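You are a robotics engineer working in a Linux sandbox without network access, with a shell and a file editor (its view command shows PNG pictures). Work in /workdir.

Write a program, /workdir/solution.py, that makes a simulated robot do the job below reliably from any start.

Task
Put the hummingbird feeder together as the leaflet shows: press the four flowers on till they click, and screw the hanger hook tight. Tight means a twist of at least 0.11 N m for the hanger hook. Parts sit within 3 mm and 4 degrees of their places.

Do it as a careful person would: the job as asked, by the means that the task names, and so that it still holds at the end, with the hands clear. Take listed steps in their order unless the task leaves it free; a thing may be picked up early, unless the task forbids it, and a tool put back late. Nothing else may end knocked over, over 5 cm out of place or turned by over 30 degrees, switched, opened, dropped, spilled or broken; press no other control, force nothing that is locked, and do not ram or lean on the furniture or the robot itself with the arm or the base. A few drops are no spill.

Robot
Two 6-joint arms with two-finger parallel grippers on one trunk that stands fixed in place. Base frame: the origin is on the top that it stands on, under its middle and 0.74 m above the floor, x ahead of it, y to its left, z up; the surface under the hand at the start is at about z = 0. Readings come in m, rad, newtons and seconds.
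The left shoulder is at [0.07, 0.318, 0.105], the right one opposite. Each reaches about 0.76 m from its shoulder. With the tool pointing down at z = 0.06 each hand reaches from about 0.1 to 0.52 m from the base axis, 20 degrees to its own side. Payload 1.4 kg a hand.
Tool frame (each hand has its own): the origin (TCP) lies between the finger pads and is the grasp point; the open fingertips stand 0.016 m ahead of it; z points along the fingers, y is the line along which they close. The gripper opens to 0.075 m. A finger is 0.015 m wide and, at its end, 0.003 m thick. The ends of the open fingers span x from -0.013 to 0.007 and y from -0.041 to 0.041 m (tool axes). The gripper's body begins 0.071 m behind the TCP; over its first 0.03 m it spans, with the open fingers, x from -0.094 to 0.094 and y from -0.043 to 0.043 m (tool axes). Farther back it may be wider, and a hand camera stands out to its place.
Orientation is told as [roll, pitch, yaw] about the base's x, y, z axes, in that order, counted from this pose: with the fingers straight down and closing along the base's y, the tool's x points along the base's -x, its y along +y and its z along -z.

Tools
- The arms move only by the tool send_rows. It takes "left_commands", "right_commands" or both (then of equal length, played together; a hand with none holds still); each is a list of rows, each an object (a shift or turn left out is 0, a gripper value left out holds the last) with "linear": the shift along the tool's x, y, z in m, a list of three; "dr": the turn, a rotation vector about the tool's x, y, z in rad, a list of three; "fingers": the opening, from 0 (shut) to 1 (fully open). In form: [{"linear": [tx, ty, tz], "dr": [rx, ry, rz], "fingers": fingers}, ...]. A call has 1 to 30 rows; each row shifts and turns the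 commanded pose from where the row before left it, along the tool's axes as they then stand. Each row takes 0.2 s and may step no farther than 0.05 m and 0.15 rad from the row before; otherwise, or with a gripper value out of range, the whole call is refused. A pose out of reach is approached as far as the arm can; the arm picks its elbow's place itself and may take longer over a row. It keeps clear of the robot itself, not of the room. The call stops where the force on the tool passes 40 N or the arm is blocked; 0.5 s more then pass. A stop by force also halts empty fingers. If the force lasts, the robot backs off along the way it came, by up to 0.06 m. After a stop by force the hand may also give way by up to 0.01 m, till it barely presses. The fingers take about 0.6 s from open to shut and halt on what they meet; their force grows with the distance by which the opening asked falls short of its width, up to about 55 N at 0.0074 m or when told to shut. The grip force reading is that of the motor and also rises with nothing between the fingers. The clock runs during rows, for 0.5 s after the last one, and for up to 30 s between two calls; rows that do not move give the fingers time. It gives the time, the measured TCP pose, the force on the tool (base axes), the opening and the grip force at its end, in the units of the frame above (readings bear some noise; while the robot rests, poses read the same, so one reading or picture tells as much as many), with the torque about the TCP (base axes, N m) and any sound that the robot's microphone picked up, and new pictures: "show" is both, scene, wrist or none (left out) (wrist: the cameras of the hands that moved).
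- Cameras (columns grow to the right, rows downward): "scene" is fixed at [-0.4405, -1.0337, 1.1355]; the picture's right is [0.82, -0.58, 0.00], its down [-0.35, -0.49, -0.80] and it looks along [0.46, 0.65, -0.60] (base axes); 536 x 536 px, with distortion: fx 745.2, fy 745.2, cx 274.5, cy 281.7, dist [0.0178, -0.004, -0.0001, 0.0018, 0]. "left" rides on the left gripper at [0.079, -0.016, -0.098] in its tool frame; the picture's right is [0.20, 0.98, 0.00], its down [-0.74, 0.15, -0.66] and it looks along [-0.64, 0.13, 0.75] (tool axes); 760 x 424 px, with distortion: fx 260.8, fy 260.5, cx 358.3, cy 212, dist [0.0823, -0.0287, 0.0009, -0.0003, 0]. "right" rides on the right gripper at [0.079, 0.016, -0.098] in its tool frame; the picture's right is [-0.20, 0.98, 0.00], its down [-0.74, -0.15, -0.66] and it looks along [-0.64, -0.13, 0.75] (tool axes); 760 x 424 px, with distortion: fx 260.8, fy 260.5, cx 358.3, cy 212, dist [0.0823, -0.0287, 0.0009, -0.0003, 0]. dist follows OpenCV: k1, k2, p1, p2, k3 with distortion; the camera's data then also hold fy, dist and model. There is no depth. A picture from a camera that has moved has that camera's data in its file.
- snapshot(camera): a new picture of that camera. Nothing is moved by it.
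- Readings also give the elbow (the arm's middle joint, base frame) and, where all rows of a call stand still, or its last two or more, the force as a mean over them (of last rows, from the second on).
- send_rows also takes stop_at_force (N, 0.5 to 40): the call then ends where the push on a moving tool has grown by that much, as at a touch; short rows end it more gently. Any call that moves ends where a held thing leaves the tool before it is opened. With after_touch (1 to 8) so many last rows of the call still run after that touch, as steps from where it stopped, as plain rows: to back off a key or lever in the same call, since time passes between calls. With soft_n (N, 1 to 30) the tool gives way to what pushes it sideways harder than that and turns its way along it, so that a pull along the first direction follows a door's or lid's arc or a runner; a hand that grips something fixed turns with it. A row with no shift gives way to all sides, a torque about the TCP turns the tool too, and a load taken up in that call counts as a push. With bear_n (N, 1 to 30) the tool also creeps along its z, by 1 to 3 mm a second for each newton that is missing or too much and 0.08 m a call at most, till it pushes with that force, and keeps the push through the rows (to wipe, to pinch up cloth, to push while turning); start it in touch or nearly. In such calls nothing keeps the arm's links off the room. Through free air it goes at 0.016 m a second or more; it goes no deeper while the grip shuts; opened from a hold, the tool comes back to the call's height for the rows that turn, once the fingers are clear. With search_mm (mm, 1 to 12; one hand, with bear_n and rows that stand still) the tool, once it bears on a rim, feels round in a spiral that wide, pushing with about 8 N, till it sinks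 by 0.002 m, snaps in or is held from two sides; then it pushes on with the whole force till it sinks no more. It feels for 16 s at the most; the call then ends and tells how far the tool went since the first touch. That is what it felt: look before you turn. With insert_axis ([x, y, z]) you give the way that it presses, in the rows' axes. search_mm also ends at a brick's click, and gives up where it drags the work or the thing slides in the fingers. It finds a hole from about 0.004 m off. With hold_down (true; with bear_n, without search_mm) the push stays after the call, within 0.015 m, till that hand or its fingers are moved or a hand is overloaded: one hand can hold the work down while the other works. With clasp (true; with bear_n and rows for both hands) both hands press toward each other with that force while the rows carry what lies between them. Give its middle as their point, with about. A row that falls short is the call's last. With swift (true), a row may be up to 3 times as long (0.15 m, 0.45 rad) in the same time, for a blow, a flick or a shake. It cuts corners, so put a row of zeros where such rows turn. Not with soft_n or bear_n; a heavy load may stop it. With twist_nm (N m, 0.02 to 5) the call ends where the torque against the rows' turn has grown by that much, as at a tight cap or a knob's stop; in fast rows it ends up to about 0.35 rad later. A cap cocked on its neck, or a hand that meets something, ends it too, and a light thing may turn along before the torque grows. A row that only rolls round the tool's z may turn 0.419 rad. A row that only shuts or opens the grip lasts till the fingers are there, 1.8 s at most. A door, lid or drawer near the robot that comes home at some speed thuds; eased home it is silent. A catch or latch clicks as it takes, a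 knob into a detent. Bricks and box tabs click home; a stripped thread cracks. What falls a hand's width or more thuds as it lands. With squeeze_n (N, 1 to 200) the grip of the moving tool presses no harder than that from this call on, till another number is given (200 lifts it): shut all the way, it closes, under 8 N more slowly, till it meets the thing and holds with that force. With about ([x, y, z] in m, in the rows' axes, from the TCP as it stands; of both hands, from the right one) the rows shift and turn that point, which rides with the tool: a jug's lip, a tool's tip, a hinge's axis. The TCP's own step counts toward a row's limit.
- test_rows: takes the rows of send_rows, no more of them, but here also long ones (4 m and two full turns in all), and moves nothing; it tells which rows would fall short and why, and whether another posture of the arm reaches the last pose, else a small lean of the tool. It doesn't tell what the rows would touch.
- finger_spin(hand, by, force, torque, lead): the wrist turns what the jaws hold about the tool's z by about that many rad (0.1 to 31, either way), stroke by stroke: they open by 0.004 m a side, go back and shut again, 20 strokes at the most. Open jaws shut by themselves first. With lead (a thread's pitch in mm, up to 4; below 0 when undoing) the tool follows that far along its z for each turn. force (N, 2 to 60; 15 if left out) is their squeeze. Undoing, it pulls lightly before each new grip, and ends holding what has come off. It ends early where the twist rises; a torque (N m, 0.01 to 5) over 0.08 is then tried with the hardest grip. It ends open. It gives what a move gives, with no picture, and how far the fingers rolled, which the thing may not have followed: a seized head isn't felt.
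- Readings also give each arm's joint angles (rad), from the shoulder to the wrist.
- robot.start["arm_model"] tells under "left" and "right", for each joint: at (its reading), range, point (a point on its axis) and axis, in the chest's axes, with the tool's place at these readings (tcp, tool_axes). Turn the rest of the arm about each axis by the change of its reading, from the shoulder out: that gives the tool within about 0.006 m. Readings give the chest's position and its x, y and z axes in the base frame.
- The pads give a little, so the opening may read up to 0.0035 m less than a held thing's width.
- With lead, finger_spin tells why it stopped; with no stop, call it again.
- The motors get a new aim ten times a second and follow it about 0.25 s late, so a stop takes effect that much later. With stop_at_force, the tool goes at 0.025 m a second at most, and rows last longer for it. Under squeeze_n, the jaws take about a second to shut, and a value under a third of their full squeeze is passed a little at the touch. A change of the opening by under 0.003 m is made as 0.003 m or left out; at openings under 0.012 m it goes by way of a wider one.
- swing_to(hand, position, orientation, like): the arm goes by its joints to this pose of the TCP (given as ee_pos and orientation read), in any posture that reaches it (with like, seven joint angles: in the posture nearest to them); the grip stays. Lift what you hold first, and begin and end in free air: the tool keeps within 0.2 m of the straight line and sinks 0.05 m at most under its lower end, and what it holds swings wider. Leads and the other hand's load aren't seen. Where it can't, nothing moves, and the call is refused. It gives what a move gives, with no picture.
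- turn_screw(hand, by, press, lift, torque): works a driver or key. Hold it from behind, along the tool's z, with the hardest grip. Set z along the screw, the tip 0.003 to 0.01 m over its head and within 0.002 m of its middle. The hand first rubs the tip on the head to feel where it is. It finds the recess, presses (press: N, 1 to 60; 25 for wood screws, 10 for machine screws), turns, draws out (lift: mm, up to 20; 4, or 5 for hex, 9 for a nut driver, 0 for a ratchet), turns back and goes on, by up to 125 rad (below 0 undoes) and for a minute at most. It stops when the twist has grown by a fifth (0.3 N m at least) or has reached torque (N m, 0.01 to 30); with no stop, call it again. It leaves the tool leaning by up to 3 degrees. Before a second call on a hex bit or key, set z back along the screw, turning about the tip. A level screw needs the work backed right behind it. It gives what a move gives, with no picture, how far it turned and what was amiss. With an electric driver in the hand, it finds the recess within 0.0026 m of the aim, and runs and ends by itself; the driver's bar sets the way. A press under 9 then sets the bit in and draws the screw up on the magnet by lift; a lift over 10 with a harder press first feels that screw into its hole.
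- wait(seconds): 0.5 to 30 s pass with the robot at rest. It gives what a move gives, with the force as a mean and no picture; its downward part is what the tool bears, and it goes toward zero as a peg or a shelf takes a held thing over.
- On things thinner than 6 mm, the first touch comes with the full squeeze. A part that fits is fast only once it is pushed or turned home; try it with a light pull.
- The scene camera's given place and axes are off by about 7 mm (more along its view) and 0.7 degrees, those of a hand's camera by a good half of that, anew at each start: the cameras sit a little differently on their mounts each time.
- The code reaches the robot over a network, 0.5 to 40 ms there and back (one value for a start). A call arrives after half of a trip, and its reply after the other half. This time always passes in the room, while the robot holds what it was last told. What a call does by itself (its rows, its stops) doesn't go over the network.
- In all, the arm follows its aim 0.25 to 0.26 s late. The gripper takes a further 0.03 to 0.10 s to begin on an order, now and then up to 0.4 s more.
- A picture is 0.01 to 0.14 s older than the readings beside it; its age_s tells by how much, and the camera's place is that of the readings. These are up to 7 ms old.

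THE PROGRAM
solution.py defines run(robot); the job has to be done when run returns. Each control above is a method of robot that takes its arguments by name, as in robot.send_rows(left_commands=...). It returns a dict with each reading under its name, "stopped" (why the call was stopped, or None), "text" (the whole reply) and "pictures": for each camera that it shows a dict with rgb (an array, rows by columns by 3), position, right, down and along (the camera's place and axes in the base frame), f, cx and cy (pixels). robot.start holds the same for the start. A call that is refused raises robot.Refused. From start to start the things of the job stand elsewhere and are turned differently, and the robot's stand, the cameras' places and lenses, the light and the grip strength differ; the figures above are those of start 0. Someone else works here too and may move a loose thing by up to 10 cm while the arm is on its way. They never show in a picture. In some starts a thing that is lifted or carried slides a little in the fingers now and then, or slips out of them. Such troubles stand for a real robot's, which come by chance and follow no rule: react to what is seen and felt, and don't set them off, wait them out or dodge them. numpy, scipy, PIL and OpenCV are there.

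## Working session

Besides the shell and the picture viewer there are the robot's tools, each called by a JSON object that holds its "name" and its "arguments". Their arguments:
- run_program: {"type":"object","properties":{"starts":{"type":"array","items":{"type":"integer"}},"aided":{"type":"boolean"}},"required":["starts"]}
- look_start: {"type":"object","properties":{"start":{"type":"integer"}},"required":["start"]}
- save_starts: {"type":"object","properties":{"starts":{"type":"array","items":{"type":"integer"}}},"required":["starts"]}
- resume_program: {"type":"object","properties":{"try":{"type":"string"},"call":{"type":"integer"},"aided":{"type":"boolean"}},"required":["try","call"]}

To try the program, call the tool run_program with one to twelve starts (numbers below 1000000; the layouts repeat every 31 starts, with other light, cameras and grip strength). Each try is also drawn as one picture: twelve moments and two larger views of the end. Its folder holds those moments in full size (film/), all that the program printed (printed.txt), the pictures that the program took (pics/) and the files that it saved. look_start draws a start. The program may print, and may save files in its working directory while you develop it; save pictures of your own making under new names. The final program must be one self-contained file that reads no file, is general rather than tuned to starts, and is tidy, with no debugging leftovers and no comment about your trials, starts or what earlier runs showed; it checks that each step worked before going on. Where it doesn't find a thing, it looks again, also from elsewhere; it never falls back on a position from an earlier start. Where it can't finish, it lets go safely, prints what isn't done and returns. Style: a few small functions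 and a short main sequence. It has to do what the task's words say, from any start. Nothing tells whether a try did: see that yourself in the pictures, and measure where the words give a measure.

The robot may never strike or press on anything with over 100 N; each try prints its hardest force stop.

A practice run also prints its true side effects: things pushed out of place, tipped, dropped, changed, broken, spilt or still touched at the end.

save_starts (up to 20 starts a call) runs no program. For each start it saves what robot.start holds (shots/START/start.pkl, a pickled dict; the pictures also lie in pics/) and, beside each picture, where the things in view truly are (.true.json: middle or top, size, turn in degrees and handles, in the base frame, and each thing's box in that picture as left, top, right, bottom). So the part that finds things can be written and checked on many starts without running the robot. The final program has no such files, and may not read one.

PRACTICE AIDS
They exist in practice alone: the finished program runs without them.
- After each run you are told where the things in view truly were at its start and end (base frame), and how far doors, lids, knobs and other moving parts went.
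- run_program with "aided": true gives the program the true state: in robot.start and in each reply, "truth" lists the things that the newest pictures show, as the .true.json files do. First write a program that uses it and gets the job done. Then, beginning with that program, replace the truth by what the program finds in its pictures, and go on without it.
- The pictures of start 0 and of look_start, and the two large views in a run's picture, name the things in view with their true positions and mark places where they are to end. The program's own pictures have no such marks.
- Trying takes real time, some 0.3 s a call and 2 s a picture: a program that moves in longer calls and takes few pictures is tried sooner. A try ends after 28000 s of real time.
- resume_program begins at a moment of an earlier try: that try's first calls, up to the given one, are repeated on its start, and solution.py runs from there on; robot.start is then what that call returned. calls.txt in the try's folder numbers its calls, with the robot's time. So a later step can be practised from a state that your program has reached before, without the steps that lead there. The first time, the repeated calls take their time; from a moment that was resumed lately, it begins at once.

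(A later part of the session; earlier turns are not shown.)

```bash
cd /workdir; cat src/d_arm.py src/e_scene.py
```

```text
# ---------------------------------------------------------------- the arms

JOINTS = [0, 1, 3, 4, 5, 6]                                     # the third listed joint is fixed
PLAY = np.array([.006, .021, .017, .024, .019, .015])           # how far friction holds a joint back
STIFFNESS = np.array([80, 80, 80, 10, 10, 10])                  # N m for each rad
BACKLASH = np.array([.004, .0013, .001, .0022, .0022, .003])    # between a motor and its link
SAG = np.array([0, .035, .02, .035, .025, 0])                   # rad for each metre of lever
ERRORS = np.repeat([.035, .002, .006, .0015, .004], [6, 3, 3, 3, 3])   # spread: joints, base, flange
MOUNTS = dict(left=pose((.0787, -.0162, -.0974), rot((-.5995, -.488, 1.3035))),
              right=pose((.0787, .0162, -.0974), rot((-.5149, -.6325, 1.6897))))
REST = np.array([0, -.3, 1.75, 1.45, 1.57, 0])
HIGH = .19


class Trouble(Exception):
    """A step did not work out as it should have."""


class Arm:
    """One arm, steered by its joint angles, with a model of how its tool differs from the readings."""

    def __init__(self, robot, hand):
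        self.robot, self.hand, self.side = robot, hand, 1 if hand == 'left' else -1
        model, chest = robot.start['arm_model'][hand], np.array(robot.start['chest position'])
        self.zero, self.limits, axes, points = (
            np.array(model[key])[JOINTS] for key in ('at', 'range', 'axis', 'point'))
        self.axes, self.points = axes / norm(axes, axis=1, keepdims=True), points + chest
        self.twists = np.zeros((6, 4, 4))
        self.twists[:, :3, :3] = np.cross(np.eye(3), self.axes[:, None])
        self.twists[:, :3, 3] = np.cross(self.points, self.axes)
        self.end = pose(model['tcp'] + chest, rot(rotvec(np.transpose(model['tool_axes']))))
        self.base = self.points[0] * [1, 1, 0]
        self.errors, self.mount, self.held, self.aim = np.zeros(len(ERRORS)), MOUNTS[hand], None, None
        self.read(robot.start)

    def chain(self, joints):
        """The tool's pose as the motors tell it, and its Jacobian; for one posture or many."""
        angles = (joints - self.zero)[..., None, None]
        frames = np.eye(4) + np.sin(angles) * self.twists + (1 - np.cos(angles)) * (self.twists @ self.twists)
        for k in range(1, 6):
            frames[..., k, :, :] = frames[..., k - 1, :, :] @ frames[..., k, :, :]
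        tool = frames[..., 5, :, :] @ self.end
        axes, points = ((frames[..., :3, :3] @ x[..., None])[..., 0] for x in (self.axes, self.points))
        shifts = np.cross(axes, tool[..., None, :3, 3] - points - frames[..., :3, 3])
        return tool, np.concatenate([shifts, axes], -1).swapaxes(-1, -2)

    def model(self, joints, lead=0, change=0):
        """The tool's true pose, with the aim ahead of the joints by lead, and its Jacobian."""
        slope, errors = self.chain(joints)[1], self.errors + change
        bent = joints + errors[:6] - SAG * slope[..., 2, :] - BACKLASH * np.clip(lead / .008, -1, 1)
        return moved(np.eye(4), errors[6:12]) @ self.chain(bent)[0] @ moved(np.eye(4), errors[12:]), slope

    @staticmethod
    def invert(forward, goal, joints, count=6):
        """The joint angles for a pose, or for its place alone by the first three; NaN if there are none."""
        for _ in range(20):
            frame, slope = forward(joints)
            turn = np.cross(frame[..., :3, :3], goal[..., :3, :3], axis=-2).sum(-1) / 2
            miss = np.concatenate([goal[..., :3, 3] - frame[..., :3, 3], turn], -1)[..., :count, None]
            if abs(miss).max() < 2e-5:
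                break
            slope = slope[..., :count, :] * (np.arange(6) < count)
            across = slope.swapaxes(-1, -2)
            step = np.linalg.solve(across @ slope + 1e-6 * np.eye(6), across @ miss)[..., 0]
            joints = joints + step / np.maximum(1, 2 * abs(step).max(-1, keepdims=True))
        error = abs(frame - goal)[..., 0 if count == 6 else 3:].max((-1, -2))
        return np.where(error[..., None] < 1e-3, joints, np.nan)

    def reach(self, goals):
        """The joint angles that bring the tool to these poses; NaN where it is out of reach."""
        way = goals[..., :3, 3] - self.base
        guess = np.zeros(way.shape[:-1] + (6,)) + [0, .4, 1.4, 1.2, np.pi / 2, 0]
        guess[..., 0] = -self.side * np.arctan2(way[..., 1], way[..., 0])
        joints = self.invert(self.model, goals, guess)
        return np.where(self.margin(joints)[..., None] > .04, joints, np.nan)

    def margin(self, joints):
        return (np.ptp(self.limits, axis=1) / 2 - abs(joints - self.limits.mean(1))).min(-1)

    @property
    def tool(self):
        return self.model(self.joints, self.aim - self.joints)[0]

    def read(self, reply):
        self.reply, self.opening = reply, reply[self.hand + '_grip_width']
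        axes = Rotation.from_euler('xyz', reply[self.hand + '_orientation']).as_matrix() @ DOWN
        joints = np.array(reply[self.hand + '_joint angles'])[JOINTS]
        finer = self.invert(self.chain, pose(reply[self.hand + '_ee_pos'], axes), joints)
        self.joints = finer if abs(finer - joints).max() < .02 else joints
        if self.aim is None:
            self.aim = self.joints

    def relax(self):
        """Put the aim where the joints are, so that it is known again."""
        self.aim = self.joints
        self.read(self.robot.swing_to(hand=self.hand, position=self.reply[self.hand + '_ee_pos'],
                                      orientation=self.reply[self.hand + '_orientation']))

    def send(self, aims, opening=None, rest=1):
        """Lead the joints through these aims; returns all that the robot told on the way."""
        rows, told = [], ''
        for aim in np.clip(aims, self.limits[:, 0] + .002, self.limits[:, 1] - .002):
            for count in range(1, 200):
                frames = self.chain(np.linspace(self.aim, aim, count + 1))[0]
                steps = [gap(np.eye(4), inv(a) @ b) for a, b in zip(frames, frames[1:])]
                if all(norm(step[:3]) < .049 and norm(step[3:]) < .149 for step in steps):
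                    break
            rows += [dict(linear=step[:3].tolist(), dr=step[3:].tolist()) for step in steps]
            self.aim = aim
        if opening is not None:
            rows[0]['fingers'] = min(1., opening / .075)
        rows += [{}] * rest
        for first in range(0, len(rows), 30):
            self.read(self.robot.send_rows(**{self.hand + '_commands': rows[first:first + 30]}))
            told += self.reply['text']
            if self.reply['stopped'] or 'out of reach' in self.reply['text']:
                reason = self.reply['stopped'] or 'out of reach'
                print([line for line in self.reply['text'].split('\n') if 'out of' in line])  # DEV
                self.relax()
                raise Trouble(f'the {self.hand} arm was stopped: {reason}')
        return told

    def follow(self, path, pace=1., **options):
        """Ease the joints along a path, with the aim so far ahead as friction holds them back."""
        path = np.array([self.joints, *path])
        if np.isnan(path).any():
            raise Trouble(f'the {self.hand} arm cannot reach that far')
        steps = np.diff(path, axis=0)
        motion = (self.chain(path[1:])[1] @ steps[..., None])[..., 0]
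        effort = np.max([norm(motion[:, :3], axis=1) / .04, norm(motion[:, 3:], axis=1) / .13,
                         abs(steps).max(1) / .13], 0)
        marks = np.r_[0, np.cumsum(effort + 1e-6)]
        shares = (1 - np.cos(np.linspace(0, np.pi, int(1.5 * marks[-1] / pace) + 3))) / 2
        path = np.transpose([np.interp(shares * marks[-1], marks, angles) for angles in path.T])
        lead, aims = self.aim - self.joints, []
        for last, joints in zip(path, path[1:]):
            lead = np.clip(lead + 12 * (joints - last), -PLAY, PLAY)
            aims.append(joints + lead)
        return self.send(aims, **options)

    def line(self, goal):
        """The joints' path for a straight way of the tool to a pose."""
        start, path, lead = self.tool, [self.joints], self.aim - self.joints
        way = gap(start, goal)
        count = int(max(norm(way[:3]) / .02, norm(way[3:]) / .1)) + 1
        for share in np.arange(1, count + 1) / count:
            path.append(self.invert(lambda at: self.model(at, lead), moved(start, share * way), path[-1]))
            if np.isnan(path[-1]).any():
                break
            lead = np.clip(lead + 12 * (path[-1] - path[-2]), -PLAY, PLAY)
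        return path[1:]

    def move(self, goal, pace=.6, **options):
        return self.follow(self.line(goal), pace, **options)

    def travel(self, joints, **options):
        """Go to a posture by a way that runs high over the table and near the arm's base."""
        def climb(posture):
            way = self.model(posture)[0][:3, 3] - self.base
            radius, height = np.hypot(*way[:2]), max(way[2], HIGH)
            return [np.r_[radius, bearing(way), way[2], posture],
                    np.r_[radius - .5 * (height - way[2]) * (radius > .34), bearing(way), height, posture],
                    np.r_[np.clip(radius, .18, .3), bearing(way), height, posture]]

        corners = climb(self.joints) + climb(joints)[::-1]
        if abs(corners[0][1] - corners[-1][1]) < .35:
            del corners[2:4]
        stops = np.concatenate([np.linspace(a, b, 7)[1:] for a, b in zip(corners, corners[1:])])
        goals = np.array([pose(self.base + r * heading(angle) + z * UP) for r, angle, z in stops[:, :3]])
        path = self.invert(self.model, goals, stops[:, 3:], 3)
        self.follow([*path[self.margin(path) > .02], joints], **options)

    def park(self):
        self.travel(np.r_[min(self.joints[0], .3), REST[1:]])

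    def settle(self, goal, within=.0005):
        """Creep up to a pose in free air; the wrist is left alone once it points well enough."""
        for _ in range(6):
            frame, slope = self.model(self.joints, self.aim - self.joints)
            miss, lead = gap(frame, goal), self.aim - self.joints
            if norm(miss[3:]) > .015:
                step = np.linalg.solve(slope, miss)
            elif norm(miss[:3] * [1, 1, .5]) > within:
                step = np.r_[np.linalg.solve(slope[:3, :3], miss[:3]), 0, 0, 0]
            else:
                return
            fresh = np.where(abs(step) > .0008, self.joints + step + .85 * PLAY * np.sign(step), self.aim)
            self.send([np.where(lead * np.sign(step) > .6 * PLAY, self.aim + step, fresh)])

    def grip(self, opening):
        self.read(self.robot.send_rows(**{self.hand + '_commands': [dict(fingers=min(1., opening / .075))]}))

    def picture(self):
        """A picture from the hand's camera, taken once the arm stands still."""
        for _ in range(4):
            before = self.joints
            self.read(self.robot.wait(seconds=.5))
            if abs(self.joints - before).max() < .0015:
                break
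        return self.robot.snapshot(camera=self.hand)['pictures'][self.hand]


# ---------------------------------------------------------------- finding things

CELL = .004
GRID = np.stack(np.meshgrid(np.arange(-.2, .9, CELL), np.arange(-.9, .9, CELL), [0], indexing='ij'), -1)[:, :, 0]


def spread(frame, shifts, turns):
    """The covariance of a pose that may be shifted along and turned about a frame's axes."""
    axes = np.kron(np.eye(2), frame[:3, :3])
    return axes @ np.diag(np.r_[shifts, turns] ** 2) @ axes.T


def on_table(shape, shift, height):
    """The covariance of the pose of a part that lies on the table."""
    if shape is HOOK:
        return spread(np.eye(4), (shift, shift, height + .003), [.1] * 3)
    return spread(np.eye(4), (shift, shift, height), [3 * height] * 3)


def on_grid(plan, points):
    return sample(plan, (points - GRID[0, 0])[..., 1::-1] / CELL)


def distance(mask):
    """How far each cell of a mask lies from the nearest cell outside it."""
    return CELL * cv2.distanceTransform(np.uint8(mask), cv2.DIST_L2, 5)


def annulus_mean(plan, inner, outer):
    """Each cell's mean over a ring round it; NaN where less than half of that ring is seen."""
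    steps = np.arange(-int(outer / CELL), int(outer / CELL) + 1) * CELL
    radius = np.hypot(steps, steps[:, None])
    kernel = np.float32((radius >= inner) & (radius <= outer))
    total, seen = (cv2.filter2D(np.float32(x), -1, kernel / kernel.sum(), borderType=cv2.BORDER_CONSTANT)
                   for x in (np.nan_to_num(plan), np.isfinite(plan)))
    return total / np.where(seen > .55, seen, np.nan)


def lying(plan, nut):
    """The hook's pose, from the place of its nut and the way in which the plan shows a thin line."""
    def ridge(angle):
        line = nut[:3, 3] + np.arange(.016, .064, CELL)[:, None] * heading(angle)
        middle, left, right = on_grid(plan, line + np.array([0, -.008, .008])[:, None, None] * heading(angle + rad(90)))
        return np.clip(np.nan_to_num(middle - np.maximum(left, right)), -.1, .1).mean()

    angle = max(rad(np.arange(0, 360, 3)), key=ridge)
    axes = np.c_[heading(angle + rad(90)), UP, heading(angle)]
    return pose(nut[:3, 3] + .013 * UP - .016 * heading(angle), axes) if ridge(angle) > .02 else None


class Sighting:
    """A shape's pose as one picture showed it; it moves along as the arm's errors are learnt."""

    def __init__(self, view, fit, quality):
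        self.arm, self.joints, self.lead = view.arm, view.joints, view.lead
        self.frame, self.quality, self.range = fit.frame, quality, norm(fit.frame[:3, 3])
        axes, doubt = np.kron(np.eye(2), view.eye[:3, :3]), inv(fit.information + 30 * np.eye(6))
        self.doubt, self.rest = axes @ doubt @ axes.T, axes @ doubt @ fit.pull

    def pose(self, change=0):
        return self.arm.model(self.joints, self.lead, change)[0] @ self.arm.mount @ self.frame

    @cached_property
    def slope(self):
        now = self.pose()
        return np.transpose([gap(now, self.pose(change)) for change in 1e-4 * np.eye(len(ERRORS))]) / 1e-4


class View(Picture):
    """A picture together with the posture of the arm that took it."""

    def __init__(self, arm, data=None):
        super().__init__(data or arm.picture())
        self.arm, self.opening = arm, arm.opening
        self.joints, self.lead = arm.joints, arm.aim - arm.joints

    @property
    def eye(self):
        return self.arm.model(self.joints, self.lead)[0] @ self.arm.mount

    @cached_property
    def hidden(self):
        return grown(self.paint(jaws(self.opening) + [PALM], inv(self.arm.mount))[0], 3)

    def plan(self, image, height):
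        """An image as seen from above on a level plane; NaN where it is hidden or seen too flatly."""
        eye, pixels = self.eye, np.full(GRID.shape[:2] + (2,), -9.)
        near = norm(GRID[..., :2] - eye[:2, 3], axis=2) < 2.2 * (eye[2, 3] - height)
        points = apply(inv(eye), GRID[near] + height * UP)
        pixels[near] = np.where(points[:, 2:] > .02, self.project(points), -9)
        return sample(np.where(self.hidden, np.nan, image), pixels)

    def search(self, shape, height=.003):
        """Sightings of all that looks like this shape lying on the table."""
        colour, contrast, inner, outer, levels = shape.sign
        plans = [self.plan(self.maps[colour], level) for level in levels]
        score = np.nan_to_num(np.min([annulus_mean(plan, inner, outer)
                                      - annulus_mean(plan, outer + .006, 1.2 * outer + .015) for plan in plans], 0))
        peaks = (score > .25 * contrast) & (score == grown(score, int(max(outer, .015) / CELL)))
        guesses = [pose(GRID[x, y]) for x, y in np.argwhere(peaks)[np.argsort(-score[peaks])[:12]]]
        if shape is HOOK:
            guesses = [lying(plans[0], guess) for guess in guesses]
        return [self.locate(shape, guess, on_table(shape, .012, height)) for guess in guesses if guess is not None]

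    def locate(self, shape, guess, doubt, turns=None):
        """The best fit of a shape near a pose; doubt is that pose's covariance, its own turn aside."""
        eye = self.eye
        frame, axes = inv(eye) @ guess, np.kron(np.eye(2), eye[:3, :3])
        reach = np.clip(1.3 * self.focus[0] * doubt.diagonal()[:3].max() ** .5 / norm(frame[:3, 3]), 5, 30)
        doubt = axes.T @ doubt @ axes + spread(frame, (0, 0, 0), (0, 0, .3))
        fit = self.fit(shape, frame, doubt, self.hidden, np.geomspace(reach, 4, int(reach / 5) + 2))
        if fit.share > .25:
            spins = [spun(rad(angle)) for angle in turns or shape.turns]
            fits = [self.fit(shape, frame @ spin, doubt, self.hidden, (5, 3), fit.frame @ spin) for spin in spins]
            best = np.argmax([fit.share for fit in fits])
            fit = self.fit(shape, frame @ spins[best], doubt, self.hidden, (3, 2, 2), fits[best].frame)
        return Sighting(self, fit, fit.share * np.clip(self.contrast(shape, fit.frame), 0, 1))

    def contrast(self, shape, frame):
        """How far a shape's colour stands out from what is round it; 1 is as far as it should."""
        colour, usual = shape.sign[:2]
        mask = self.paint(dict(shape.layers)[colour], frame)[0]
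        inside, outside = (self.maps[colour][part > self.hidden] for part in (mask, grown(mask, 6) - grown(mask, 2)))
        return (np.percentile(inside, 35) - np.median(outside)) / usual if min(len(inside), len(outside)) > 15 else 0


def find_mount(views):
    """Where the camera sits on the hand, from the open fingers in the mean of some pictures."""
    picture = Picture({**views[0].data, 'rgb': np.mean([view.data['rgb'] for view in views], 0)})
    frame, lever = inv(MOUNTS[views[0].arm.hand]), np.eye(6)
    lever[:3, 3:] = np.cross(np.eye(3), frame[:3, 3]).T
    doubt = lever @ spread(np.eye(4), (.003, .003, .006), [.005] * 3) @ lever.T
    fingers = Shape('fingers', [('dark', jaws(views[0].opening))])
    fits = [picture.fit(fingers, frame, doubt, picture.paint([PALM], frame)[0],
                        (16, 12, 8, 5, 3, 2, 2), raised(frame, depth)) for depth in (-.007, 0, .007)]
    return inv(max(fits, key=lambda fit: fit.share).frame)


def calibrate(arms, tracks):
    """Fit the arms' errors so that the sightings in each track agree and stand level on the table."""
    count = len(ERRORS)
    prior = np.r_[np.tile(ERRORS, len(arms)), np.ones(2 * len(tracks))] ** -2
    for _ in range(2):
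        misses, slopes = [], []
        for k, track in enumerate(tracks):
            poses = [sighting.pose() for sighting in track]
            middle = np.mean(poses, 0)[:3, 3] * [1, 1, 0]
            for sighting, found in zip(track, poses):
                slope, first = np.zeros((5, len(prior))), count * arms.index(sighting.arm)
                slope[:, first:first + count] = sighting.slope[:5]
                slope[[0, 1], count * len(arms) + 2 * k + np.arange(2)] = -1
                noise = np.diag(np.repeat([.0003 + .003 * sighting.range, .004], [3, 2]) ** 2)
                white = inv(np.linalg.cholesky(sighting.doubt[:5, :5] + noise))
                miss = np.r_[found[:3, 3] - middle, np.cross(UP, found[:3, 2])[:2]]
                misses.append(white @ (miss + sighting.rest[:5]))
                slopes.append(white @ slope)
        if not misses:
            return
        misses, slopes = np.array(misses), np.array(slopes)
        drift, weight = np.r_[np.ravel([arm.errors for arm in arms]), np.zeros(2 * len(tracks))], np.ones(len(misses))
        for scale in (30, 15, 8, 5, 3, 3, 3, 3):
            weighted = (slopes * weight[:, None, None]).reshape(-1, len(prior)).T
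            step = -np.linalg.solve(weighted @ slopes.reshape(-1, len(prior)) + np.diag(prior),
                                    weighted @ misses.ravel() + prior * drift)
            weight = 1 / (1 + ((misses + slopes @ step) ** 2).sum(1) / scale ** 2)
        for arm, change in zip(arms, step[:count * len(arms)].reshape(-1, count)):
            arm.errors = arm.errors + change
    return norm(misses + slopes @ step, axis=1)  # DEV


def group(sightings, within):
    """Sightings gathered by place, the best supported group first."""
    groups = []
    for sighting in sorted(sightings, key=lambda sighting: -sighting.quality / (sighting.range + 1)):
        place = sighting.pose()[:2, 3]
        near = [track for middle, track in groups if norm(middle - place) < within]
        if near:
            near[0].append(sighting)
        else:
            groups.append((place, [sighting]))
    return sorted((track for _, track in groups), key=support, reverse=True)


def support(track):
    return sum(sighting.quality ** 4 for sighting in track)


def find_clutter(views, taken):
    """Likely heights of all that is not plain table top; taken marks where the parts lie."""
    rough = []
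    for view in views:
        red, green, blue = np.log(np.moveaxis(view.maps['rgb'], -1, 0) + 8)
        plans = [view.plan(image, 0) for image in (green, 3 * (red - green), 3 * (blue - green))]
        rough.append(norm([plan - annulus_mean(plan, 0, .016) for plan in plans], axis=0))
    rough = np.ma.median(np.ma.masked_invalid(rough), 0).filled(.3)
    rough = cv2.GaussianBlur(np.minimum(rough, .3), (0, 0), 1)
    taken = distance(~taken) < .022
    plain = taken | (rough < np.median(rough[~taken & (distance(~taken) < .03)]) + .05)
    labels = cv2.connectedComponents(np.uint8(distance(plain) > .02))[1]
    free = plain & (distance(~np.isin(labels, labels[taken & (labels > 0)])) < .03)
    return np.minimum(.02 * ~free + 1.5 * distance(~free), .28).astype(np.float32)
```

```bash
cd /workdir; cat src/f_bench.py src/g_task.py dev/rec.py
```

```text
# ---------------------------------------------------------------- the bench and all that is on it

SURVEY = ([[rad(turn), -.6, 1.7, 1.35, 1.35, 1.65] for turn in (-40, 0, 40, 80)]
          + [[rad(turn), -.6, 1.7, 1.35, 1.79, -1.65] for turn in (85, 45, 5, -35)])
KIT = (DISH, RING, COVER, FLOWER, FLOWER, FLOWER, FLOWER, MOAT, HOOK)
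SPINS = np.array([spun(rad(angle)) for angle in range(0, 360, 15)])
HOVER = .05


@dataclass(eq=False)
class Part:
    shape: Shape
    pose: np.ndarray
    track: list         # its sightings since it last moved


@dataclass
class Plan:
    cost: float
    arm: Arm = None
    pitch: float = 0
    grasp: np.ndarray = None    # the tool's pose where it takes the part
    goal: np.ndarray = None     # the part's pose where it is set down


def pinch(place, yaw, pitch, tips):
    """The tool's pose with its pads at a place, leaning about the line along which they close."""
    axes = rot(yaw * UP) @ DOWN @ rot((0, -pitch, 0))
    height = tips + .008 * np.cos(pitch) + .0084 * abs(np.sin(pitch))
    return pose(np.r_[place[:2], height] - axes @ (-.002, 0, .008), axes)


def grasps(part, pitch):
    """Ways to take a part, in groups within which it sits alike in the hand."""
    frame, tips = part.pose, part.shape.grip[0]
    if part.shape is HOOK:
        place = apply(frame, .04 * UP)
        return [[pinch(place, bearing(side * frame[:, 2]), pitch, max(tips, place[2] - .011))] for side in (1, -1)]
    if part.shape is RING:
        gaps = bearing(frame[:, 0]) + rad(np.arange(22.5, 360, 45))
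        return [[pinch(frame[:3, 3] + .0955 * heading(at), at + side, pitch, tips) for at in gaps]
                for side in rad((90, -90))]
    return [[pinch(frame[:3, 3], yaw, pitch, tips) for yaw in rad(range(0, 360, 15))]]


def raise_map(heights, pieces):
    for piece in pieces:
        corners = cv2.convexHull(np.int32((piece - GRID[0, 0])[:, 1::-1] / CELL * 16))
        heights = np.maximum(heights, cv2.fillConvexPoly(0 * heights, corners, float(piece[:, 2].max()), 8, 4))
    return heights


class Bench:
    """What is known of the table, the parts and the arms."""

    def __init__(self, robot):
        self.arms = [Arm(robot, 'left'), Arm(robot, 'right')]
        self.parts, self.tracks, self.fitted = [], [], []
        self.clutter = np.zeros(GRID.shape[:2], np.float32)

    def part(self, shape):
        return next(part for part in self.parts if part.shape is shape)

    @property
    def feeder(self):
        return self.parts[0]

    def survey(self):
        """Look all over the table with both hands, learn the arms' errors and find the parts."""
        views = []
        for arm in self.arms:
            arm.relax()
            arm.follow([np.r_[arm.joints[0], REST[1:]]])
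        for arm in self.arms:
            for posture in SURVEY:
                arm.follow([posture], 1.3)
                views.append(View(arm))
            arm.follow([REST], 1.3)
            arm.mount = find_mount(views[-len(SURVEY):])
        self.study(views)

    def make_way(self, arm):
        """Draw the other arm back."""
        for other in self.arms:
            if other is not arm and (other.joints[0] > .4 or abs(other.joints - REST)[1:].max() > .2):
                other.park()

    def study(self, views):
        def groups(shape, height, within):
            return group([seen for view in views for seen in view.search(shape, height) if seen.quality > .55], within)

        self.tracks = [track for shape in KIT[:3] for track in groups(shape, .015, .1)[:1]]
        calibrate(self.arms, self.tracks)
        found = list(zip(KIT, self.tracks))
        for shape in (FLOWER, MOAT, HOOK):
            tracks = [track for track in groups(shape, .003, .025) if shape is HOOK or support(track) > .5]
            found += [(shape, track) for track in tracks[:KIT.count(shape)]]
        self.tracks = [track for shape, track in found if shape is not HOOK]
        r = calibrate(self.arms, self.tracks)
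        print('chi', np.median(r).round(2), r.max().round(1), [(s.name[-4:], round(float(support(t)), 1)) for s, t in found])  # DEV
        self.parts = [Part(shape, grounded(shape, track[0].pose()), track) for shape, track in found]
        taken = self.heights() > 0
        for part in self.parts:
            taken |= (norm(GRID - part.pose[:3, 3], axis=2) < part.shape.radius) & (part.shape is not HOOK)
        self.clutter = find_clutter(views, taken)

    def heights(self, *skip):
        """How high things stand on each cell of the table."""
        robot = [lathe((60, 70)), lathe((40, 600))]
        robot += [lathe((55, 150)) + arm.base for arm in self.arms]
        parts = [apply(part.pose, piece) for part in self.parts if part not in skip for piece in part.shape.pieces]
        return raise_map(self.clutter, robot + parts)

    def effort(self, arm, tools, rise, opening, heights):
        """How hard it is for an arm to bring its tool straight down to each of these poses."""
        joints = arm.reach(np.array([tools, raised(tools, rise)]))
        points = hand(opening) @ tools[:, :3, :3].swapaxes(1, 2) + tools[:, None, :3, 3]
        crowding = sum(weight * np.maximum(np.nanmax(on_grid(grown(heights, cells), points) - points[..., 2], 1), 0)
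                       for cells, weight in ((0, 60), (2, 20), (5, 5)))
        strain = (.02 / arm.margin(joints) + .03 * joints[..., 5] ** 2 + .1 * joints[..., 1] ** 2).max(0)
        return np.nan_to_num(crowding + strain + 1000 * np.maximum(.001 - points[..., 2].min(1), 0), nan=np.inf)

    def plan(self, part, goals, rise, arms=None, toll=0, pitches=range(-30, 50, 10)):
        """The easiest way to take a part and to lower it by rise onto one of the goals, each with its toll."""
        heights, opening, best = self.heights(part), part.shape.grip[2], Plan(np.inf)
        for arm in arms or self.arms:
            for pitch in sorted(rad(pitches), key=abs):
                for tools in map(np.array, grasps(part, pitch)):
                    costs = self.effort(arm, tools, HOVER, opening, heights) + 2 * pitch ** 2
                    grasp, cost = tools[costs.argmin()], costs.min()
                    if cost + np.min(toll) < best.cost:
                        costs = cost + toll + self.effort(arm, goals @ inv(part.pose) @ grasp, rise, opening, heights)
                        if costs.min() < best.cost:
                            best = Plan(costs.min(), arm, pitch, grasp, goals[costs.argmin()])
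        return best

    def note(self, part, view, seen):
        """Learn from a sighting of a part that lies on the table, and take it as the part's pose."""
        if part.shape is not HOOK:
            if not part.track or norm((seen.pose() - part.track[-1].pose())[:2, 3]) > .02:
                part.track = []
                self.tracks.append(part.track)
            part.track.append(seen)
            r = calibrate(self.arms, self.tracks)
            print('   chi', np.median(r).round(2), [r[sum(map(len, self.tracks[:k + 1])) - 1].round(1) for k, t in enumerate(self.tracks) if t is part.track])  # DEV
            seen = view.locate(part.shape, grounded(part.shape, seen.pose()), on_table(part.shape, .005, .001), (0,))
        part.pose = seen.pose()

    def spot(self, part, view):
        """Find a part in a view, where it was or near there; tells whether it was found."""
        turns = (0,) if part is self.feeder else None
        seen = view.locate(part.shape, grounded(part.shape, part.pose), on_table(part.shape, .008, .002), turns)
        print('   spot', part.shape.name, round(seen.quality, 2), (1000 * (seen.pose() - part.pose)[:3, 3]).round(1))  # DEV
        if seen.quality < .6:
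            others = [other.pose[:2, 3] for other in self.parts if other.shape is part.shape and other is not part]
            found = [seen for seen in view.search(part.shape)
                     if seen.quality > .6 and all(norm(seen.pose()[:2, 3] - at) > .02 for at in others)]
            if not found:
                return False
            seen = max(found, key=lambda seen: seen.quality)
        self.note(part, view, seen)
        return True


def grounded(shape, frame):
    """The nearest pose in which a part lies on the table."""
    if shape is HOOK:
        return raised(frame, np.clip(apply(frame, .019 * UP)[2], .0124, .023) - apply(frame, .019 * UP)[2])
    return pose(frame[:3, 3] * [1, 1, 0], rot(bearing(frame[:, 0]) * UP))


# ---------------------------------------------------------------- picking and placing

def nearest(poses, to):
    return min(poses, key=lambda frame: norm(gap(frame, to) * np.repeat([1, .1], 3)))


def take(bench, part, planner):
    """Pick a part up as the planner says, after a close look at it; returns the plan."""
    for _ in range(4):
        plan = planner()
        if plan.arm is None:
            raise Trouble(f'the {part.shape.name} is out of reach')
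        arm = plan.arm
        print(' take', part.shape.name, arm.hand, 'cost %.2f pitch %.0f' % (plan.cost, np.degrees(plan.pitch)), arm.reach(plan.grasp).round(2))  # DEV
        bench.make_way(arm)
        arm.travel(arm.reach(raised(plan.grasp, HOVER)), opening=.075)
        if not bench.spot(part, View(arm)):
            raise Trouble(f'the {part.shape.name} is gone')
        grasp = nearest(np.concatenate(grasps(part, plan.pitch)), plan.grasp)
        if norm(gap(grasp, plan.grasp)[:3]) < .025:
            break
    _, width, opening = part.shape.grip
    arm.move(raised(grasp, .03), opening=opening)
    arm.settle(raised(grasp, .03), .0015)
    arm.move(grasp, .4)
    arm.settle(grasp, .001)
    tell(arm, 'at grasp', grasp)  # DEV
    arm.grip(0)
    tell(arm, 'shut', grasp)  # DEV
    arm.held, part.track = inv(arm.tool) @ part.pose, []
    arm.move(raised(grasp, HOVER))
    tell(arm, 'lifted', raised(grasp, HOVER), part)  # DEV
    return plan


def check_hold(arm, part, view):
    """See how a part sits in the fingers, and hide it from further fits."""
    tool = arm.tool
    doubt = spread(tool, (.003, .002, .002), (.03, .06, .03))
    seen = view.locate(part.shape, tool @ arm.held, doubt, (0,) if part.shape in (RING, COVER) else None)
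    print('   held', round(seen.quality, 2), (1000 * gap(arm.held, arm.mount @ seen.frame)).round(1))  # DEV
    keep(view, 'held')  # DEV
    arm.held = arm.mount @ seen.frame
    view.hidden = view.hidden + grown(view.paint(part.shape.pieces, seen.frame)[0], 3)


def level_at(frame, place):
    """The upright pose at a place that is turned like this one."""
    return pose(place, rot(rotvec_between(frame[:3, 2], UP)) @ frame[:3, :3])


def rotvec_between(a, b):
    axis = np.cross(a, b)
    return axis / max(norm(axis), 1e-9) * np.arctan2(norm(axis), a @ b)


def offer(bench, part, seat, rise, aside=0):
    """Fetch a part and hold it so far over its seat on the feeder; returns the arm and its pose at the seat."""
    feeder = bench.feeder
    plan = take(bench, part, lambda: bench.plan(part, feeder.pose @ pose(seat) @ SPINS, rise))
    arm = plan.arm
    tool = raised(plan.goal @ inv(arm.held), rise)
    looks = arm.reach(np.array([tool @ pose((0, side * aside, 0)) for side in (1, -1)]))
    arm.travel(looks[np.nanargmax(arm.margin(looks))])
    view = View(arm)
    check_hold(arm, part, view)
    if not bench.spot(feeder, view):
        raise Trouble('the feeder is gone')
    keep(view, 'feeder')  # DEV
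    tool = level_at(arm.tool @ arm.held, apply(feeder.pose, np.array(seat))) @ inv(arm.held)
    arm.move(raised(tool, rise))
    arm.settle(raised(tool, rise))
    tell(arm, 'over', raised(tool, rise), part, seat)  # DEV
    return arm, tool


def lower(arm, tool, heights, part=None, seat=None):
    for height in heights:
        arm.move(raised(tool, height), .25)
        tell(arm, 'down %.0f' % (1000 * height), raised(tool, height), part, seat)  # DEV


def let_go(arm, part, rise=HOVER):
    arm.grip(part.shape.grip[2])
    part.pose, arm.held = arm.tool @ arm.held, None
    arm.move(raised(arm.tool, rise))


def confirm(bench, arm, part, seat):
    feeder = bench.feeder
    feeder.track = []
    arm.grip(.075)
    view = View(arm)
    seen = view.locate(part.shape, part.pose, spread(np.eye(4), (.002, .002, .003), [.03] * 3), (0,))
    keep(view, 'placed')  # DEV
    place = seen.pose()
    print('   placed', round(seen.quality, 2), (1000 * (place[:3, 3] - apply(feeder.pose, np.array(seat)))).round(1), 'tilt', np.degrees(place[:2, 2]).round(1))  # DEV
    frame = grounded(part.shape, place if part.shape in (RING, COVER) else feeder.pose)
    turn = spun(bearing(feeder.pose[:, 0]) - bearing(frame[:, 0]))
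    bench.fitted = [(shape, turn @ at) for shape, at in bench.fitted]
    bench.fitted.append((part.shape, pose(seat) @ spun(bearing(place[:, 0]) - bearing(frame[:, 0]))))
    bench.parts.remove(part)
    feeder.shape, feeder.pose = assembly(bench.fitted), frame
    bench.spot(feeder, view)
    keep(view, 'after')  # DEV
    tell(arm, 'done', arm.tool, part, seat)  # DEV


"""dev wrapper: logs every call; builds the module from src"""
import os
os.environ.setdefault('OPENBLAS_NUM_THREADS','1')
import glob,pickle,time,sys,types,re,io
import numpy as np,cv2
def source(dev=True):
    s=''.join(open(f).read() for f in sorted(glob.glob('/workdir/src/*.py')))
    return s if dev else ''.join(l for l in s.splitlines(True) if '# DEV' not in l)
def build():
    m=types.ModuleType('core');sys.modules['core']=m;s=source();p=f'/tmp/core_{abs(hash(s))%99999}.py';open(p,'w').write(s);exec(compile(s,p,'exec'),m.__dict__)
    cv2.setNumThreads(1);np.set_printoptions(suppress=True,linewidth=200,legacy='1.25');m.tell=tell;m.keep=keep
    return m
CUR=None;N=[0];SHOTS=[]
def truth_of(R,name,near=None):
    T=[t for t in (R.truth or []) if t['name']==name]
    if not T: return None
    return T[0] if near is None else min(T,key=lambda t:np.linalg.norm(np.array(t['centre'])-near))
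def tell(arm,tag,goal,part=None,seat=None):
    import core as C
    R=arm.robot;e=C.gap(goal,arm.tool);r=arm.reply;h=arm.hand;x=''
    if part is not None and R.truth:
        est=(arm.tool@arm.held if arm.held is not None else part.pose)[:3,3];t=truth_of(R,part.shape.name,est);d=truth_of(R,'nectar dish')
        if t:
            x=f"| true z {t['foot_top_z'][0]*1e3:.0f} tilt {t['tilt']}"
            if d and seat is not None:
                o=np.array(t['centre'])-d['centre'];c=truth_of(R,'feeder cover')
                if np.hypot(*seat[:2])>.01 and c: o=min((np.array(t['centre'])-c['centre']-.0476*C.heading(np.radians(c['yaw']+45+90*k)) for k in range(4)),key=lambda v:np.hypot(*v[:2]))
                x+=f" off {(o[:2]*1e3).round().astype(int)} dish {d['centre'][:2]} t{d['tilt']}"
    snd=[l for l in r['text'].split('\n') if not l.startswith(('left_','right_','chest','t:','left joints','right joints'))]
    print(f"  [{R.n} {R.t:.0f}s] {tag} e{(e[:3]*1e3).round(1)} {np.degrees(np.linalg.norm(e[3:])):.1f}d f{np.round(r[h+'_contact_force']).astype(int)} w{arm.opening*1e3:.1f}",x,*snd)
def keep(view,tag):
    import core as C
    R=view.dev_rows;uv=R[:,6:8]
    if not len(uv): return
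    b=np.array([*np.maximum(uv.min(0)-15,0),*(uv.max(0)+15)]).astype(int)
    im=view.data['rgb'][b[1]:b[3],b[0]:b[2],::-1];k=min(470/im.shape[1],330/im.shape[0]);im=cv2.resize(im,None,fx=k,fy=k,interpolation=cv2.INTER_CUBIC)
    for q,o in zip(uv,R[:,5]): cv2.circle(im,tuple(np.round((q-b[:2])*k+(k-1)/2).astype(int)),1,(0,255,0) if abs(o)<1 else (255,0,0),-1)
    cv2.putText(im,f'{view.arm.robot.n} {tag}',(3,14),0,.5,(255,255,255));N[0]+=1;cv2.imwrite(f'fit{N[0]:03d}_{tag}.jpg',im)
class Rec:
    def __init__(s,robot,n=0):
        global CUR;CUR=s
        s.r=robot;s.start=robot.start;s.Refused=robot.Refused;s.log=[];s.t0=time.time();s.truth=robot.start.get('truth');s.t=robot.start.get('t');s.n=n
    def __getattr__(s,name):
        if name.startswith('__'): raise AttributeError(name)
        def call(**kw):
            r=getattr(s.r,name)(**kw);s.n+=1;s.truth=r.get('truth',s.truth);s.t=r.get('t',s.t)
            s.log.append((name,kw,{k:v for k,v in r.items() if k!='pictures'}));return r
        return call
    def dump(s): pickle.dump(({k:v for k,v in s.start.items() if k!='pictures'},s.log),open('log.pkl','wb'))
SHAPES=('DISH','RING','COVER','FLOWER','MOAT','HOOK')
class P(pickle.Pickler):
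    def persistent_id(s,o):
        import core
        if isinstance(o,Rec): return 'robot'
        for n in SHAPES:
            if o is getattr(core,n): return n
class U(pickle.Unpickler):
    def persistent_load(s,k):
        import core
        return s.robot if k=='robot' else getattr(core,k)
def save(R,tag,*state):
    P(open(f'ck_{tag}.pkl','wb')).dump((R.n,state));print(f'== checkpoint {tag} call {R.n} t {R.t:.0f} cpu {time.process_time():.0f} real {time.time()-R.t0:.0f}')
def restore(R,path):
    u=U(open(path,'rb'));u.robot=R;R.n,state=u.load();return state
```

View /workdir/start0/pics/000_scene.png

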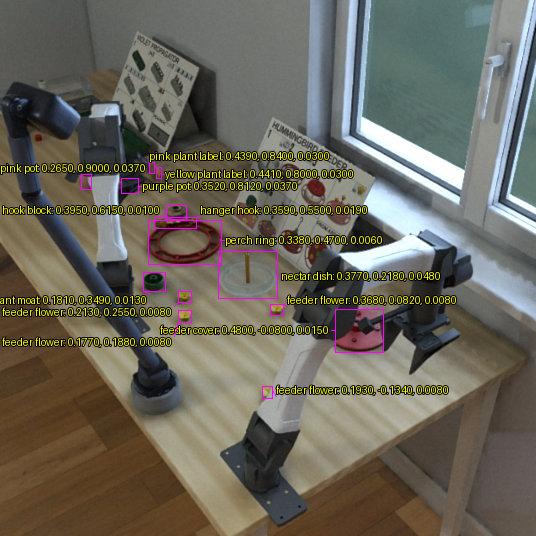

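```bash
cd /workdir; cat runs/009_start5/printed.txt | tail -30; ls runs/009_start5 runs/009_start5/pics | head -60; cat dev/mont.py; cat dev/off.py
```

```text
   chi 1.3 [1.6]
  [77 131s] at grasp e[-0.1  0.6 -1.2] 0.1d f[5 1 0] w21.3 
  [78 132s] shut e[-0.1  0.6 -1.2] 0.1d f[4 1 1] w4.4 
  [79 134s] lifted e[-2.8  1.2 -1.8] 0.7d f[ 0  1 -5] w4.4 | true z 48 tilt 1
   held 0.88 [ -1.6   0.1  -1.1   0.9 -10.9  20.7]
   spot nectar dish 0.81 [-1.1  0.7  3.6]
   chi 1.27 [2.7]
  [90 149s] over e[-0.5  0.1 -1.4] 0.5d f[-4  4 -3] w4.4 | true z 103 tilt 1 off [ 1 -3] dish [0.352, 0.097] t0
  [97 157s] down 12 e[-1.9  0.5 -0.1] 0.3d f[0 0 2] w4.4 | true z 28 tilt 1 off [ 1 -1] dish [0.352, 0.097] t0
  [98 158s] down 0 e[-1.5 -0.   1. ] 0.4d f[0 0 5] w4.4 | true z 17 tilt 1 off [ 1 -1] dish [0.352, 0.097] t0
   placed 0.84 [-1.  1. -0.] tilt [0.1 0.4]
   spot feeder 0.86 [ 0.1 -0.   1.4]
   chi 1.29 [1.3]
  [103 164s] done e[0. 0. 0.] 0.0d f[-1  0 -4] w75.0 | true z 18 tilt 0 off [ 1 -1] dish [0.352, 0.097] t0
== checkpoint ring call 103 t 164 cpu 16 real 207
 take feeder cover right cost 0.74 pitch 30 [ 0.37  0.42  1.71  0.55  1.53 -0.11]
   spot feeder cover 0.49 [ 4.5  3.  -7. ]
Traceback (most recent call last):
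  File "solution.py", line 14, in run
    p=B.part(COVER);seat=(0,0,BRIM);arm,tool=offer(B,p,seat,.075,.11)
                                             ~~~~~^^^^^^^^^^^^^^^^^^^
  File "/tmp/core_37606.py", line 959, in offer
    plan = take(bench, part, lambda: bench.plan(part, feeder.pose @ pose(seat) @ SPINS, rise))
  File "/tmp/core_37606.py", line 917, in take
    raise Trouble(f'the {part.shape.name} is gone')
core.Trouble: the feeder cover is gone
runs/009_start5:
calls.txt
ck_ring.pkl
ck_survey.pkl
film
film.png
fit001_held.jpg
fit002_feeder.jpg
fit003_placed.jpg
fit004_after.jpg
log.pkl
pics
printed.txt
solution.py

runs/009_start5/pics:
000_left.json
000_left.png
000_right.json
000_right.png
000_scene.json
000_scene.png
011_left.json
011_left.png
016_left.json
016_left.png
021_left.json
021_left.png
026_left.json
026_left.png
031_left.json
031_left.png
036_left.json
036_left.png
040_left.json
040_left.png
044_left.json
044_left.png
051_right.json
051_right.png
055_right.json
055_right.png
059_right.json
059_right.png
063_right.json
063_right.png
070_right.json
070_right.png
073_right.json
073_right.png
078_right.json
078_right.png
085_right.json
085_right.png
091_left.json
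091_left.png
103_left.json
103_left.png
125_left.json
125_left.png
import sys,cv2,numpy as np
def montage(ims,cols):
    h=max(i.shape[0] for i in ims); w=max(i.shape[1] for i in ims)
    rows=(len(ims)+cols-1)//cols
    M=np.zeros((rows*h,cols*w,3),np.uint8)
    for k,i in enumerate(ims):
        M[k//cols*h:k//cols*h+i.shape[0],k%cols*w:k%cols*w+i.shape[1]]=i
    return M
if __name__=='__main__':
    out=sys.argv[1]; cols=int(sys.argv[2]); sc=float(sys.argv[3])
    ims=[]
    for f in sys.argv[4:]:
        i=cv2.imread(f); i=cv2.resize(i,None,fx=sc,fy=sc,interpolation=cv2.INTER_AREA if sc<1 else cv2.INTER_CUBIC)
        cv2.putText(i,'/'.join(f.split('/')[-3:])[-40:],(3,14),0,0.45,(0,255,0),1)
        ims.append(i)
    cv2.imwrite(out,montage(ims,cols))
"""offline replay of survey logs"""
import sys,pickle,time;sys.path.insert(0,'/workdir/dev')
import rec
C=rec.build();from core import *
from mont import montage
np.set_printoptions(precision=4,suppress=True,linewidth=200)
def campose(d): return pose(d['position'],Rotation.from_matrix(np.array([d['right'],d['down'],d['along']]).T).as_matrix())
class Fake:
    def __init__(s,st): s.start=st
def load(run):
    st,log=pickle.load(open(run+'/log.pkl','rb'));R=Fake(st);arms={h:Arm(R,h) for h in('left','right')};shots=[];truth=list(st.get('truth',[]))
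    nom={h:inv(a.chain(a.joints)[0])@campose(st['pictures'][h]) for h,a in arms.items()}
    aimT={h:a.chain(a.joints)[0] for h,a in arms.items()}
    for m,kw,r in log:
        if m=='send_rows':
            for h,a in arms.items():
                for row in kw.get(h+'_commands',[]):
                    aimT[h]=aimT[h]@pose(row.get('linear',(0,0,0)),rot(row.get('dr',(0,0,0))));a.aim=a.invert(a.chain,aimT[h],a.aim)
                a.read(r)
        if m=='snapshot':
            h=kw['camera'];a=arms[h];d=r['pictures'][h];q=a.invert(a.chain,campose(d)@inv(nom[h]),a.joints)
            shots.append((a,d,q,a.aim.copy(),q-a.joints))
            for t in r.get('truth',[]):
                if not any(u['name']==t['name'] and norm(np.subtract(u['centre'],t['centre']))<.01 for u in truth): truth.append(t)
    return arms,shots,truth
def draw(c,W=470,Hh=330):
    R=c.dev_rows;uv=R[:,6:];b=np.array([*np.maximum(uv.min(0)-8,0),*(uv.max(0)+8)]).astype(int)
    im=np.clip(c.data['rgb'][b[1]:b[3],b[0]:b[2],::-1],0,255).astype(np.uint8);k=min(W/im.shape[1],Hh/im.shape[0]);im=cv2.resize(im,None,fx=k,fy=k,interpolation=cv2.INTER_CUBIC)
    for q,o in zip(uv,R[:,5]): cv2.circle(im,tuple(np.round((q-b[:2])*k+(k-1)/2).astype(int)),1,(0,255,0) if abs(o)<1 else (255,0,0),-1)
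    return im
if __name__=='__main__':
    arms,shots,truth=load(sys.argv[1])
    for a,d,q,aim,dq in shots: print(a.hand,(dq*1e3).round(1),((aim-q)*1e3).round(0),d['age_s'])
    for t in truth: print(t)
```

```bash
cd /workdir; cat runs/009_start22/printed.txt | tail -40; cat runs/009_start1/printed.txt | tail -60
```

```text
chi 1.35 7.7 [('dish', 5.0), ('ring', 4.3), ('over', 6.1), ('ower', 4.7), ('ower', 4.0), ('ower', 3.3), ('ower', 3.3), ('moat', 2.6), ('hook', 0.2)]
== checkpoint survey call 65 t 100 cpu 15 real 137
 dish [-8.  1.];  ring [-8.  0.]; cover [-5.  7.]; lower [-7.  1.]; lower [-6.  1.]; lower [-6.  3.]; lower [-8.  3.];  moat [-13.  -4.]; 
 take perch ring left cost 0.25 pitch 0 [-0.32  0.1   2.14  0.87  1.52  0.77]
   spot perch ring 0.93 [ 1.4  0.4 -0.1]
   chi 1.27 [0.7]
  [70 123s] at grasp e[-0.8  0.1 -0.9] 0.2d f[0 0 4] w20.6 
  [71 124s] shut e[-0.3 -0.  -1.4] 0.3d f[ 0 -1  4] w4.3 
  [72 126s] lifted e[-1.   0.1 -2.2] 0.6d f[ 0  0 -4] w4.3 | true z 49 tilt 0
   held 0.8 [ 0.6 -0.1  0.2 -1.3  0.5 -2.7]
   spot nectar dish 0.79 [ 4.1 -1.6 -0.1]
   chi 1.3 [2.9]
  [83 143s] over e[-0.2  0.6 -0.4] 0.4d f[ 1  0 -4] w4.3 | true z 105 tilt 1 off [ 2 -2] dish [0.365, 0.145] t0
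  [91 152s] down 12 e[ 1.3 -1.6 10.9] 0.8d f[ 0 -1 12] w4.3 | true z 39 tilt 2 off [ 4 -4] dish [0.365, 0.145] t0
  [92 154s] down 0 e[ 0.2 -2.9 19.9] 1.2d f[-1 -4 20] w4.6 | true z 34 tilt 7 off [ 2 -3] dish [0.365, 0.146] t0
   placed 0.82 [-3.   4.  -0.4] tilt [0.6 0.5]
   spot feeder 0.83 [-0.2 -0.2 -0.6]
   chi 1.29 [1.3]
  [97 159s] done e[0. 0. 0.] 0.0d f[ 0 -1 -3] w74.9 | true z 18 tilt 0 off [-1  0] dish [0.365, 0.146] t0
== checkpoint ring call 97 t 159 cpu 16 real 207
 take feeder cover left cost 0.79 pitch 30 [0.92 0.89 0.94 0.76 1.59 0.07]
   spot feeder cover 1.0 [ 0.4 -6.4  0.1]
   chi 1.31 [2.4]
  [106 172s] at grasp e[ 0.2 -0.2 -1.2] 0.6d f[  7 -10   3] w51.8 
  [107 173s] shut e[ 0.2 -0.9 -2. ] 0.5d f[ 10 -11   3] w32.6 
  [108 175s] lifted e[-2.3  3.2 -2.6] 0.9d f[-10  11  -6] w32.6 | true z 48 tilt 1
   held 0.72 [ -0.9  -0.9  -0.3  -0.4  -3.8 -11.9]
   spot feeder 0.38 [ 0.3  0.3 -2.2]
Traceback (most recent call last):
  File "solution.py", line 14, in run
    p=B.part(COVER);seat=(0,0,BRIM);arm,tool=offer(B,p,seat,.075,.11)
                                             ~~~~~^^^^^^^^^^^^^^^^^^^
  File "/tmp/core_65209.py", line 967, in offer
    raise Trouble('the feeder is gone')
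core.Trouble: the feeder is gone
 dish [-6. -3.];  ring [-9. -2.]; cover [-9.  4.]; lower [-6. -3.]; lower [-5. -0.]; lower [107. -51.]; lower [-8. -1.];  moat [-10.  -6.]; 
 take perch ring left cost 0.29 pitch 0 [ 0.55  0.12  2.13  0.87  1.58 -0.63]
   spot perch ring 0.92 [-5.   1.2  1.3]
   chi 1.18 [1.5]
  [75 131s] at grasp e[ 0.1  0.9 -0.3] 0.8d f[ 6 -3  0] w20.6 
  [76 132s] shut e[-0.3  0.7 -0.3] 0.8d f[ 6 -3  0] w4.2 
  [77 134s] lifted e[-2.8  3.1 -1.1] 1.0d f[ 1  1 -4] w4.2 | true z 45 tilt 1
   held 0.94 [  2.1  -0.1  -0.4  -2.9  -7.2 -18. ]
   spot nectar dish 0.85 [-2.4 -0.2  3.4]
   chi 1.16 [2.9]
  [87 148s] over e[-0.1  0.3  0. ] 0.3d f[-1  0 -4] w4.2 | true z 108 tilt 0 off [ 0 -3] dish [0.197, -0.005] t0
  [95 158s] down 12 e[ 0.5  2.2 -0.5] 0.6d f[2 1 2] w4.2 | true z 28 tilt 1 off [ 0 -1] dish [0.197, -0.005] t0
  [96 159s] down 0 e[-0.4  1.7 -0.4] 0.8d f[2 2 4] w4.2 | true z 17 tilt 1 off [ 1 -1] dish [0.197, -0.005] t0
   placed 0.83 [ 1.3  2.2 -1.7] tilt [0. 0.]
   spot feeder 0.84 [-0.1  0.1  0.2]
   chi 1.15 [0.2]
  [101 165s] done e[0. 0. 0.] 0.0d f[-1  0 -4] w75.0 | true z 18 tilt 0 off [ 1 -1] dish [0.197, -0.005] t0
== checkpoint ring call 101 t 165 cpu 17 real 211
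 take feeder cover right cost 0.43 pitch 10 [0.05 0.53 1.52 0.92 1.55 0.12]
   spot feeder cover 0.9 [3.8 3.5 0.9]
   chi 1.17 [1.7]
  [111 183s] at grasp e[ 0.7  0.2 -0.8] 0.2d f[8 2 2] w51.9 
  [112 184s] shut e[ 0.3  0.4 -1. ] 0.3d f[8 0 1] w33.0 
  [113 186s] lifted e[-3.8 -1.7 -7.2] 1.6d f[-1 -1 -6] w33.0 | true z 41 tilt 2
   held 0.95 [ -0.6   0.6   0.2 -14.4  -0.8 -75.5]
   spot feeder 0.92 [ 0.1 -0.6  1.7]
   chi 1.18 [3.1]
  [120 197s] over e[-0.3  0.2 -0. ] 0.1d f[ 1  1 -5] w32.8 | true z 104 tilt 1 off [2 1] dish [0.197, -0.005] t0
  [121 199s] down 55 e[-0.3 -0.1 -1.8] 0.2d f[2 6 1] w32.8 | true z 82 tilt 1 off [1 1] dish [0.197, -0.005] t0
  [122 201s] down 35 e[-0.6 -0.9 -0.8] 0.2d f[-1 -1  2] w32.8 | true z 63 tilt 1 off [1 0] dish [0.197, -0.005] t0
  [123 203s] down 12 e[-1.  -1.6 -0.5] 0.6d f[-1  0  3] w32.8 | true z 40 tilt 1 off [ 0 -1] dish [0.198, -0.005] t0
  [124 204s] down 0 e[-0.7 -1.3  4.6] 0.4d f[ 0  2 10] w32.8 | true z 35 tilt 0 off [1 0] dish [0.198, -0.005] t0
  [125 206s] down -3 e[-1.3 -0.8  7.5] 0.4d f[ 2  4 12] w32.8 | true z 35 tilt 0 off [1 1] dish [0.198, -0.006] t0
   placed 0.5 [ 0.2 -0.1  5.4] tilt [-1.2 -1.7]
   spot feeder 0.7 [0.4 0.  3. ]
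   chi 1.19 [2.0]
  [131 212s] done e[0. 0. 0.] 0.0d f[-1 -1 -4] w74.8 | true z 35 tilt 0 off [1 0] dish [0.198, -0.005] t0
== checkpoint cover call 131 t 212 cpu 17 real 271
 take feeder flower right cost 0.29 pitch 10 [ 0.8  -0.09  2.31  0.83  1.4  -0.96]
   spot feeder flower 0.92 [-1.5 -1.3  3.5]
   chi 1.22 [4.2]
  [139 226s] at grasp e[-0.1  0.5 -0.7] 0.2d f[ 2 -1 -4] w49.7 
  [140 228s] shut e[ 0.2  0.7 -0.2] 0.3d f[1 1 0] w28.6 
  [141 230s] lifted e[-2.6 -1.7  0.4] 0.6d f[-1  0 -4] w28.6 | true z 51 tilt 0
   held 0.96 [-1.3 -0.5  2.4 19.4  0.9  2.6]
   spot feeder 0.66 [-1.8  2.  -0.6]
   chi 1.21 [1.4]
  [151 243s] over e[ 1.3 -0.1  1.4] 0.4d f[4 8 3] w28.6 | true z 74 tilt 0 off [0 2] dish [0.198, -0.005] t0
  [158 250s] near e[-1.4 -0.2  0.4] 0.2d f[-4 -7 -3] w28.6 | true z 54 tilt 1 off [-2  2] dish [0.198, -0.005] t0
== checkpoint flower call 158 t 250 cpu 18 real 321
  [159 251s] down 5 e[-1.1 -0.7 -0.2] 0.2d f[-2  0  3] w28.6 | true z 47 tilt 1 off [1 1] dish [0.198, -0.005] t0
  [160 253s] down 0 e[-0.9 -0.6  4.5] 0.2d f[0 2 8] w28.6 | true z 47 tilt 1 off [1 1] dish [0.198, -0.005] t0
  [161 254s] down -4 e[-1.  -0.5  8.4] 0.3d f[ 0  2 11] w28.6 | true z 47 tilt 1 off [1 1] dish [0.198, -0.005] t0
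  [162 256s] down -8 e[-0.8 -0.7 12.1] 0.6d f[ 1  3 13] w28.6 | true z 47 tilt 0 off [1 1] dish [0.198, -0.005] t0
  [163 257s] down -12 e[-0.9 -0.8 15.3] 0.9d f[ 0  2 14] w28.6 | true z 47 tilt 1 off [0 1] dish [0.198, -0.005] t0
  [164 259s] down -16 e[-1.1 -1.4 18.2] 1.3d f[-1  2 17] w28.6 | true z 46 tilt 1 off [0 0] dish [0.198, -0.005] t0 heard: snap
  [165 260s] down -20 e[-1.  -1.3 21.9] 1.4d f[-2  0 17] w28.6 | true z 46 tilt 1 off [0 0] dish [0.198, -0.005] t0
   placed 0.99 [ 0.1 -2.5  8.5] tilt [ 0.2 -1.3]
   spot feeder 0.59 [1.  0.2 1.3]
  [171 266s] done e[0. 0. 0.] 0.0d f[ 0  2 -3] w75.0 | true z 46 tilt 0 off [0 0] dish [0.198, -0.005] t0
```

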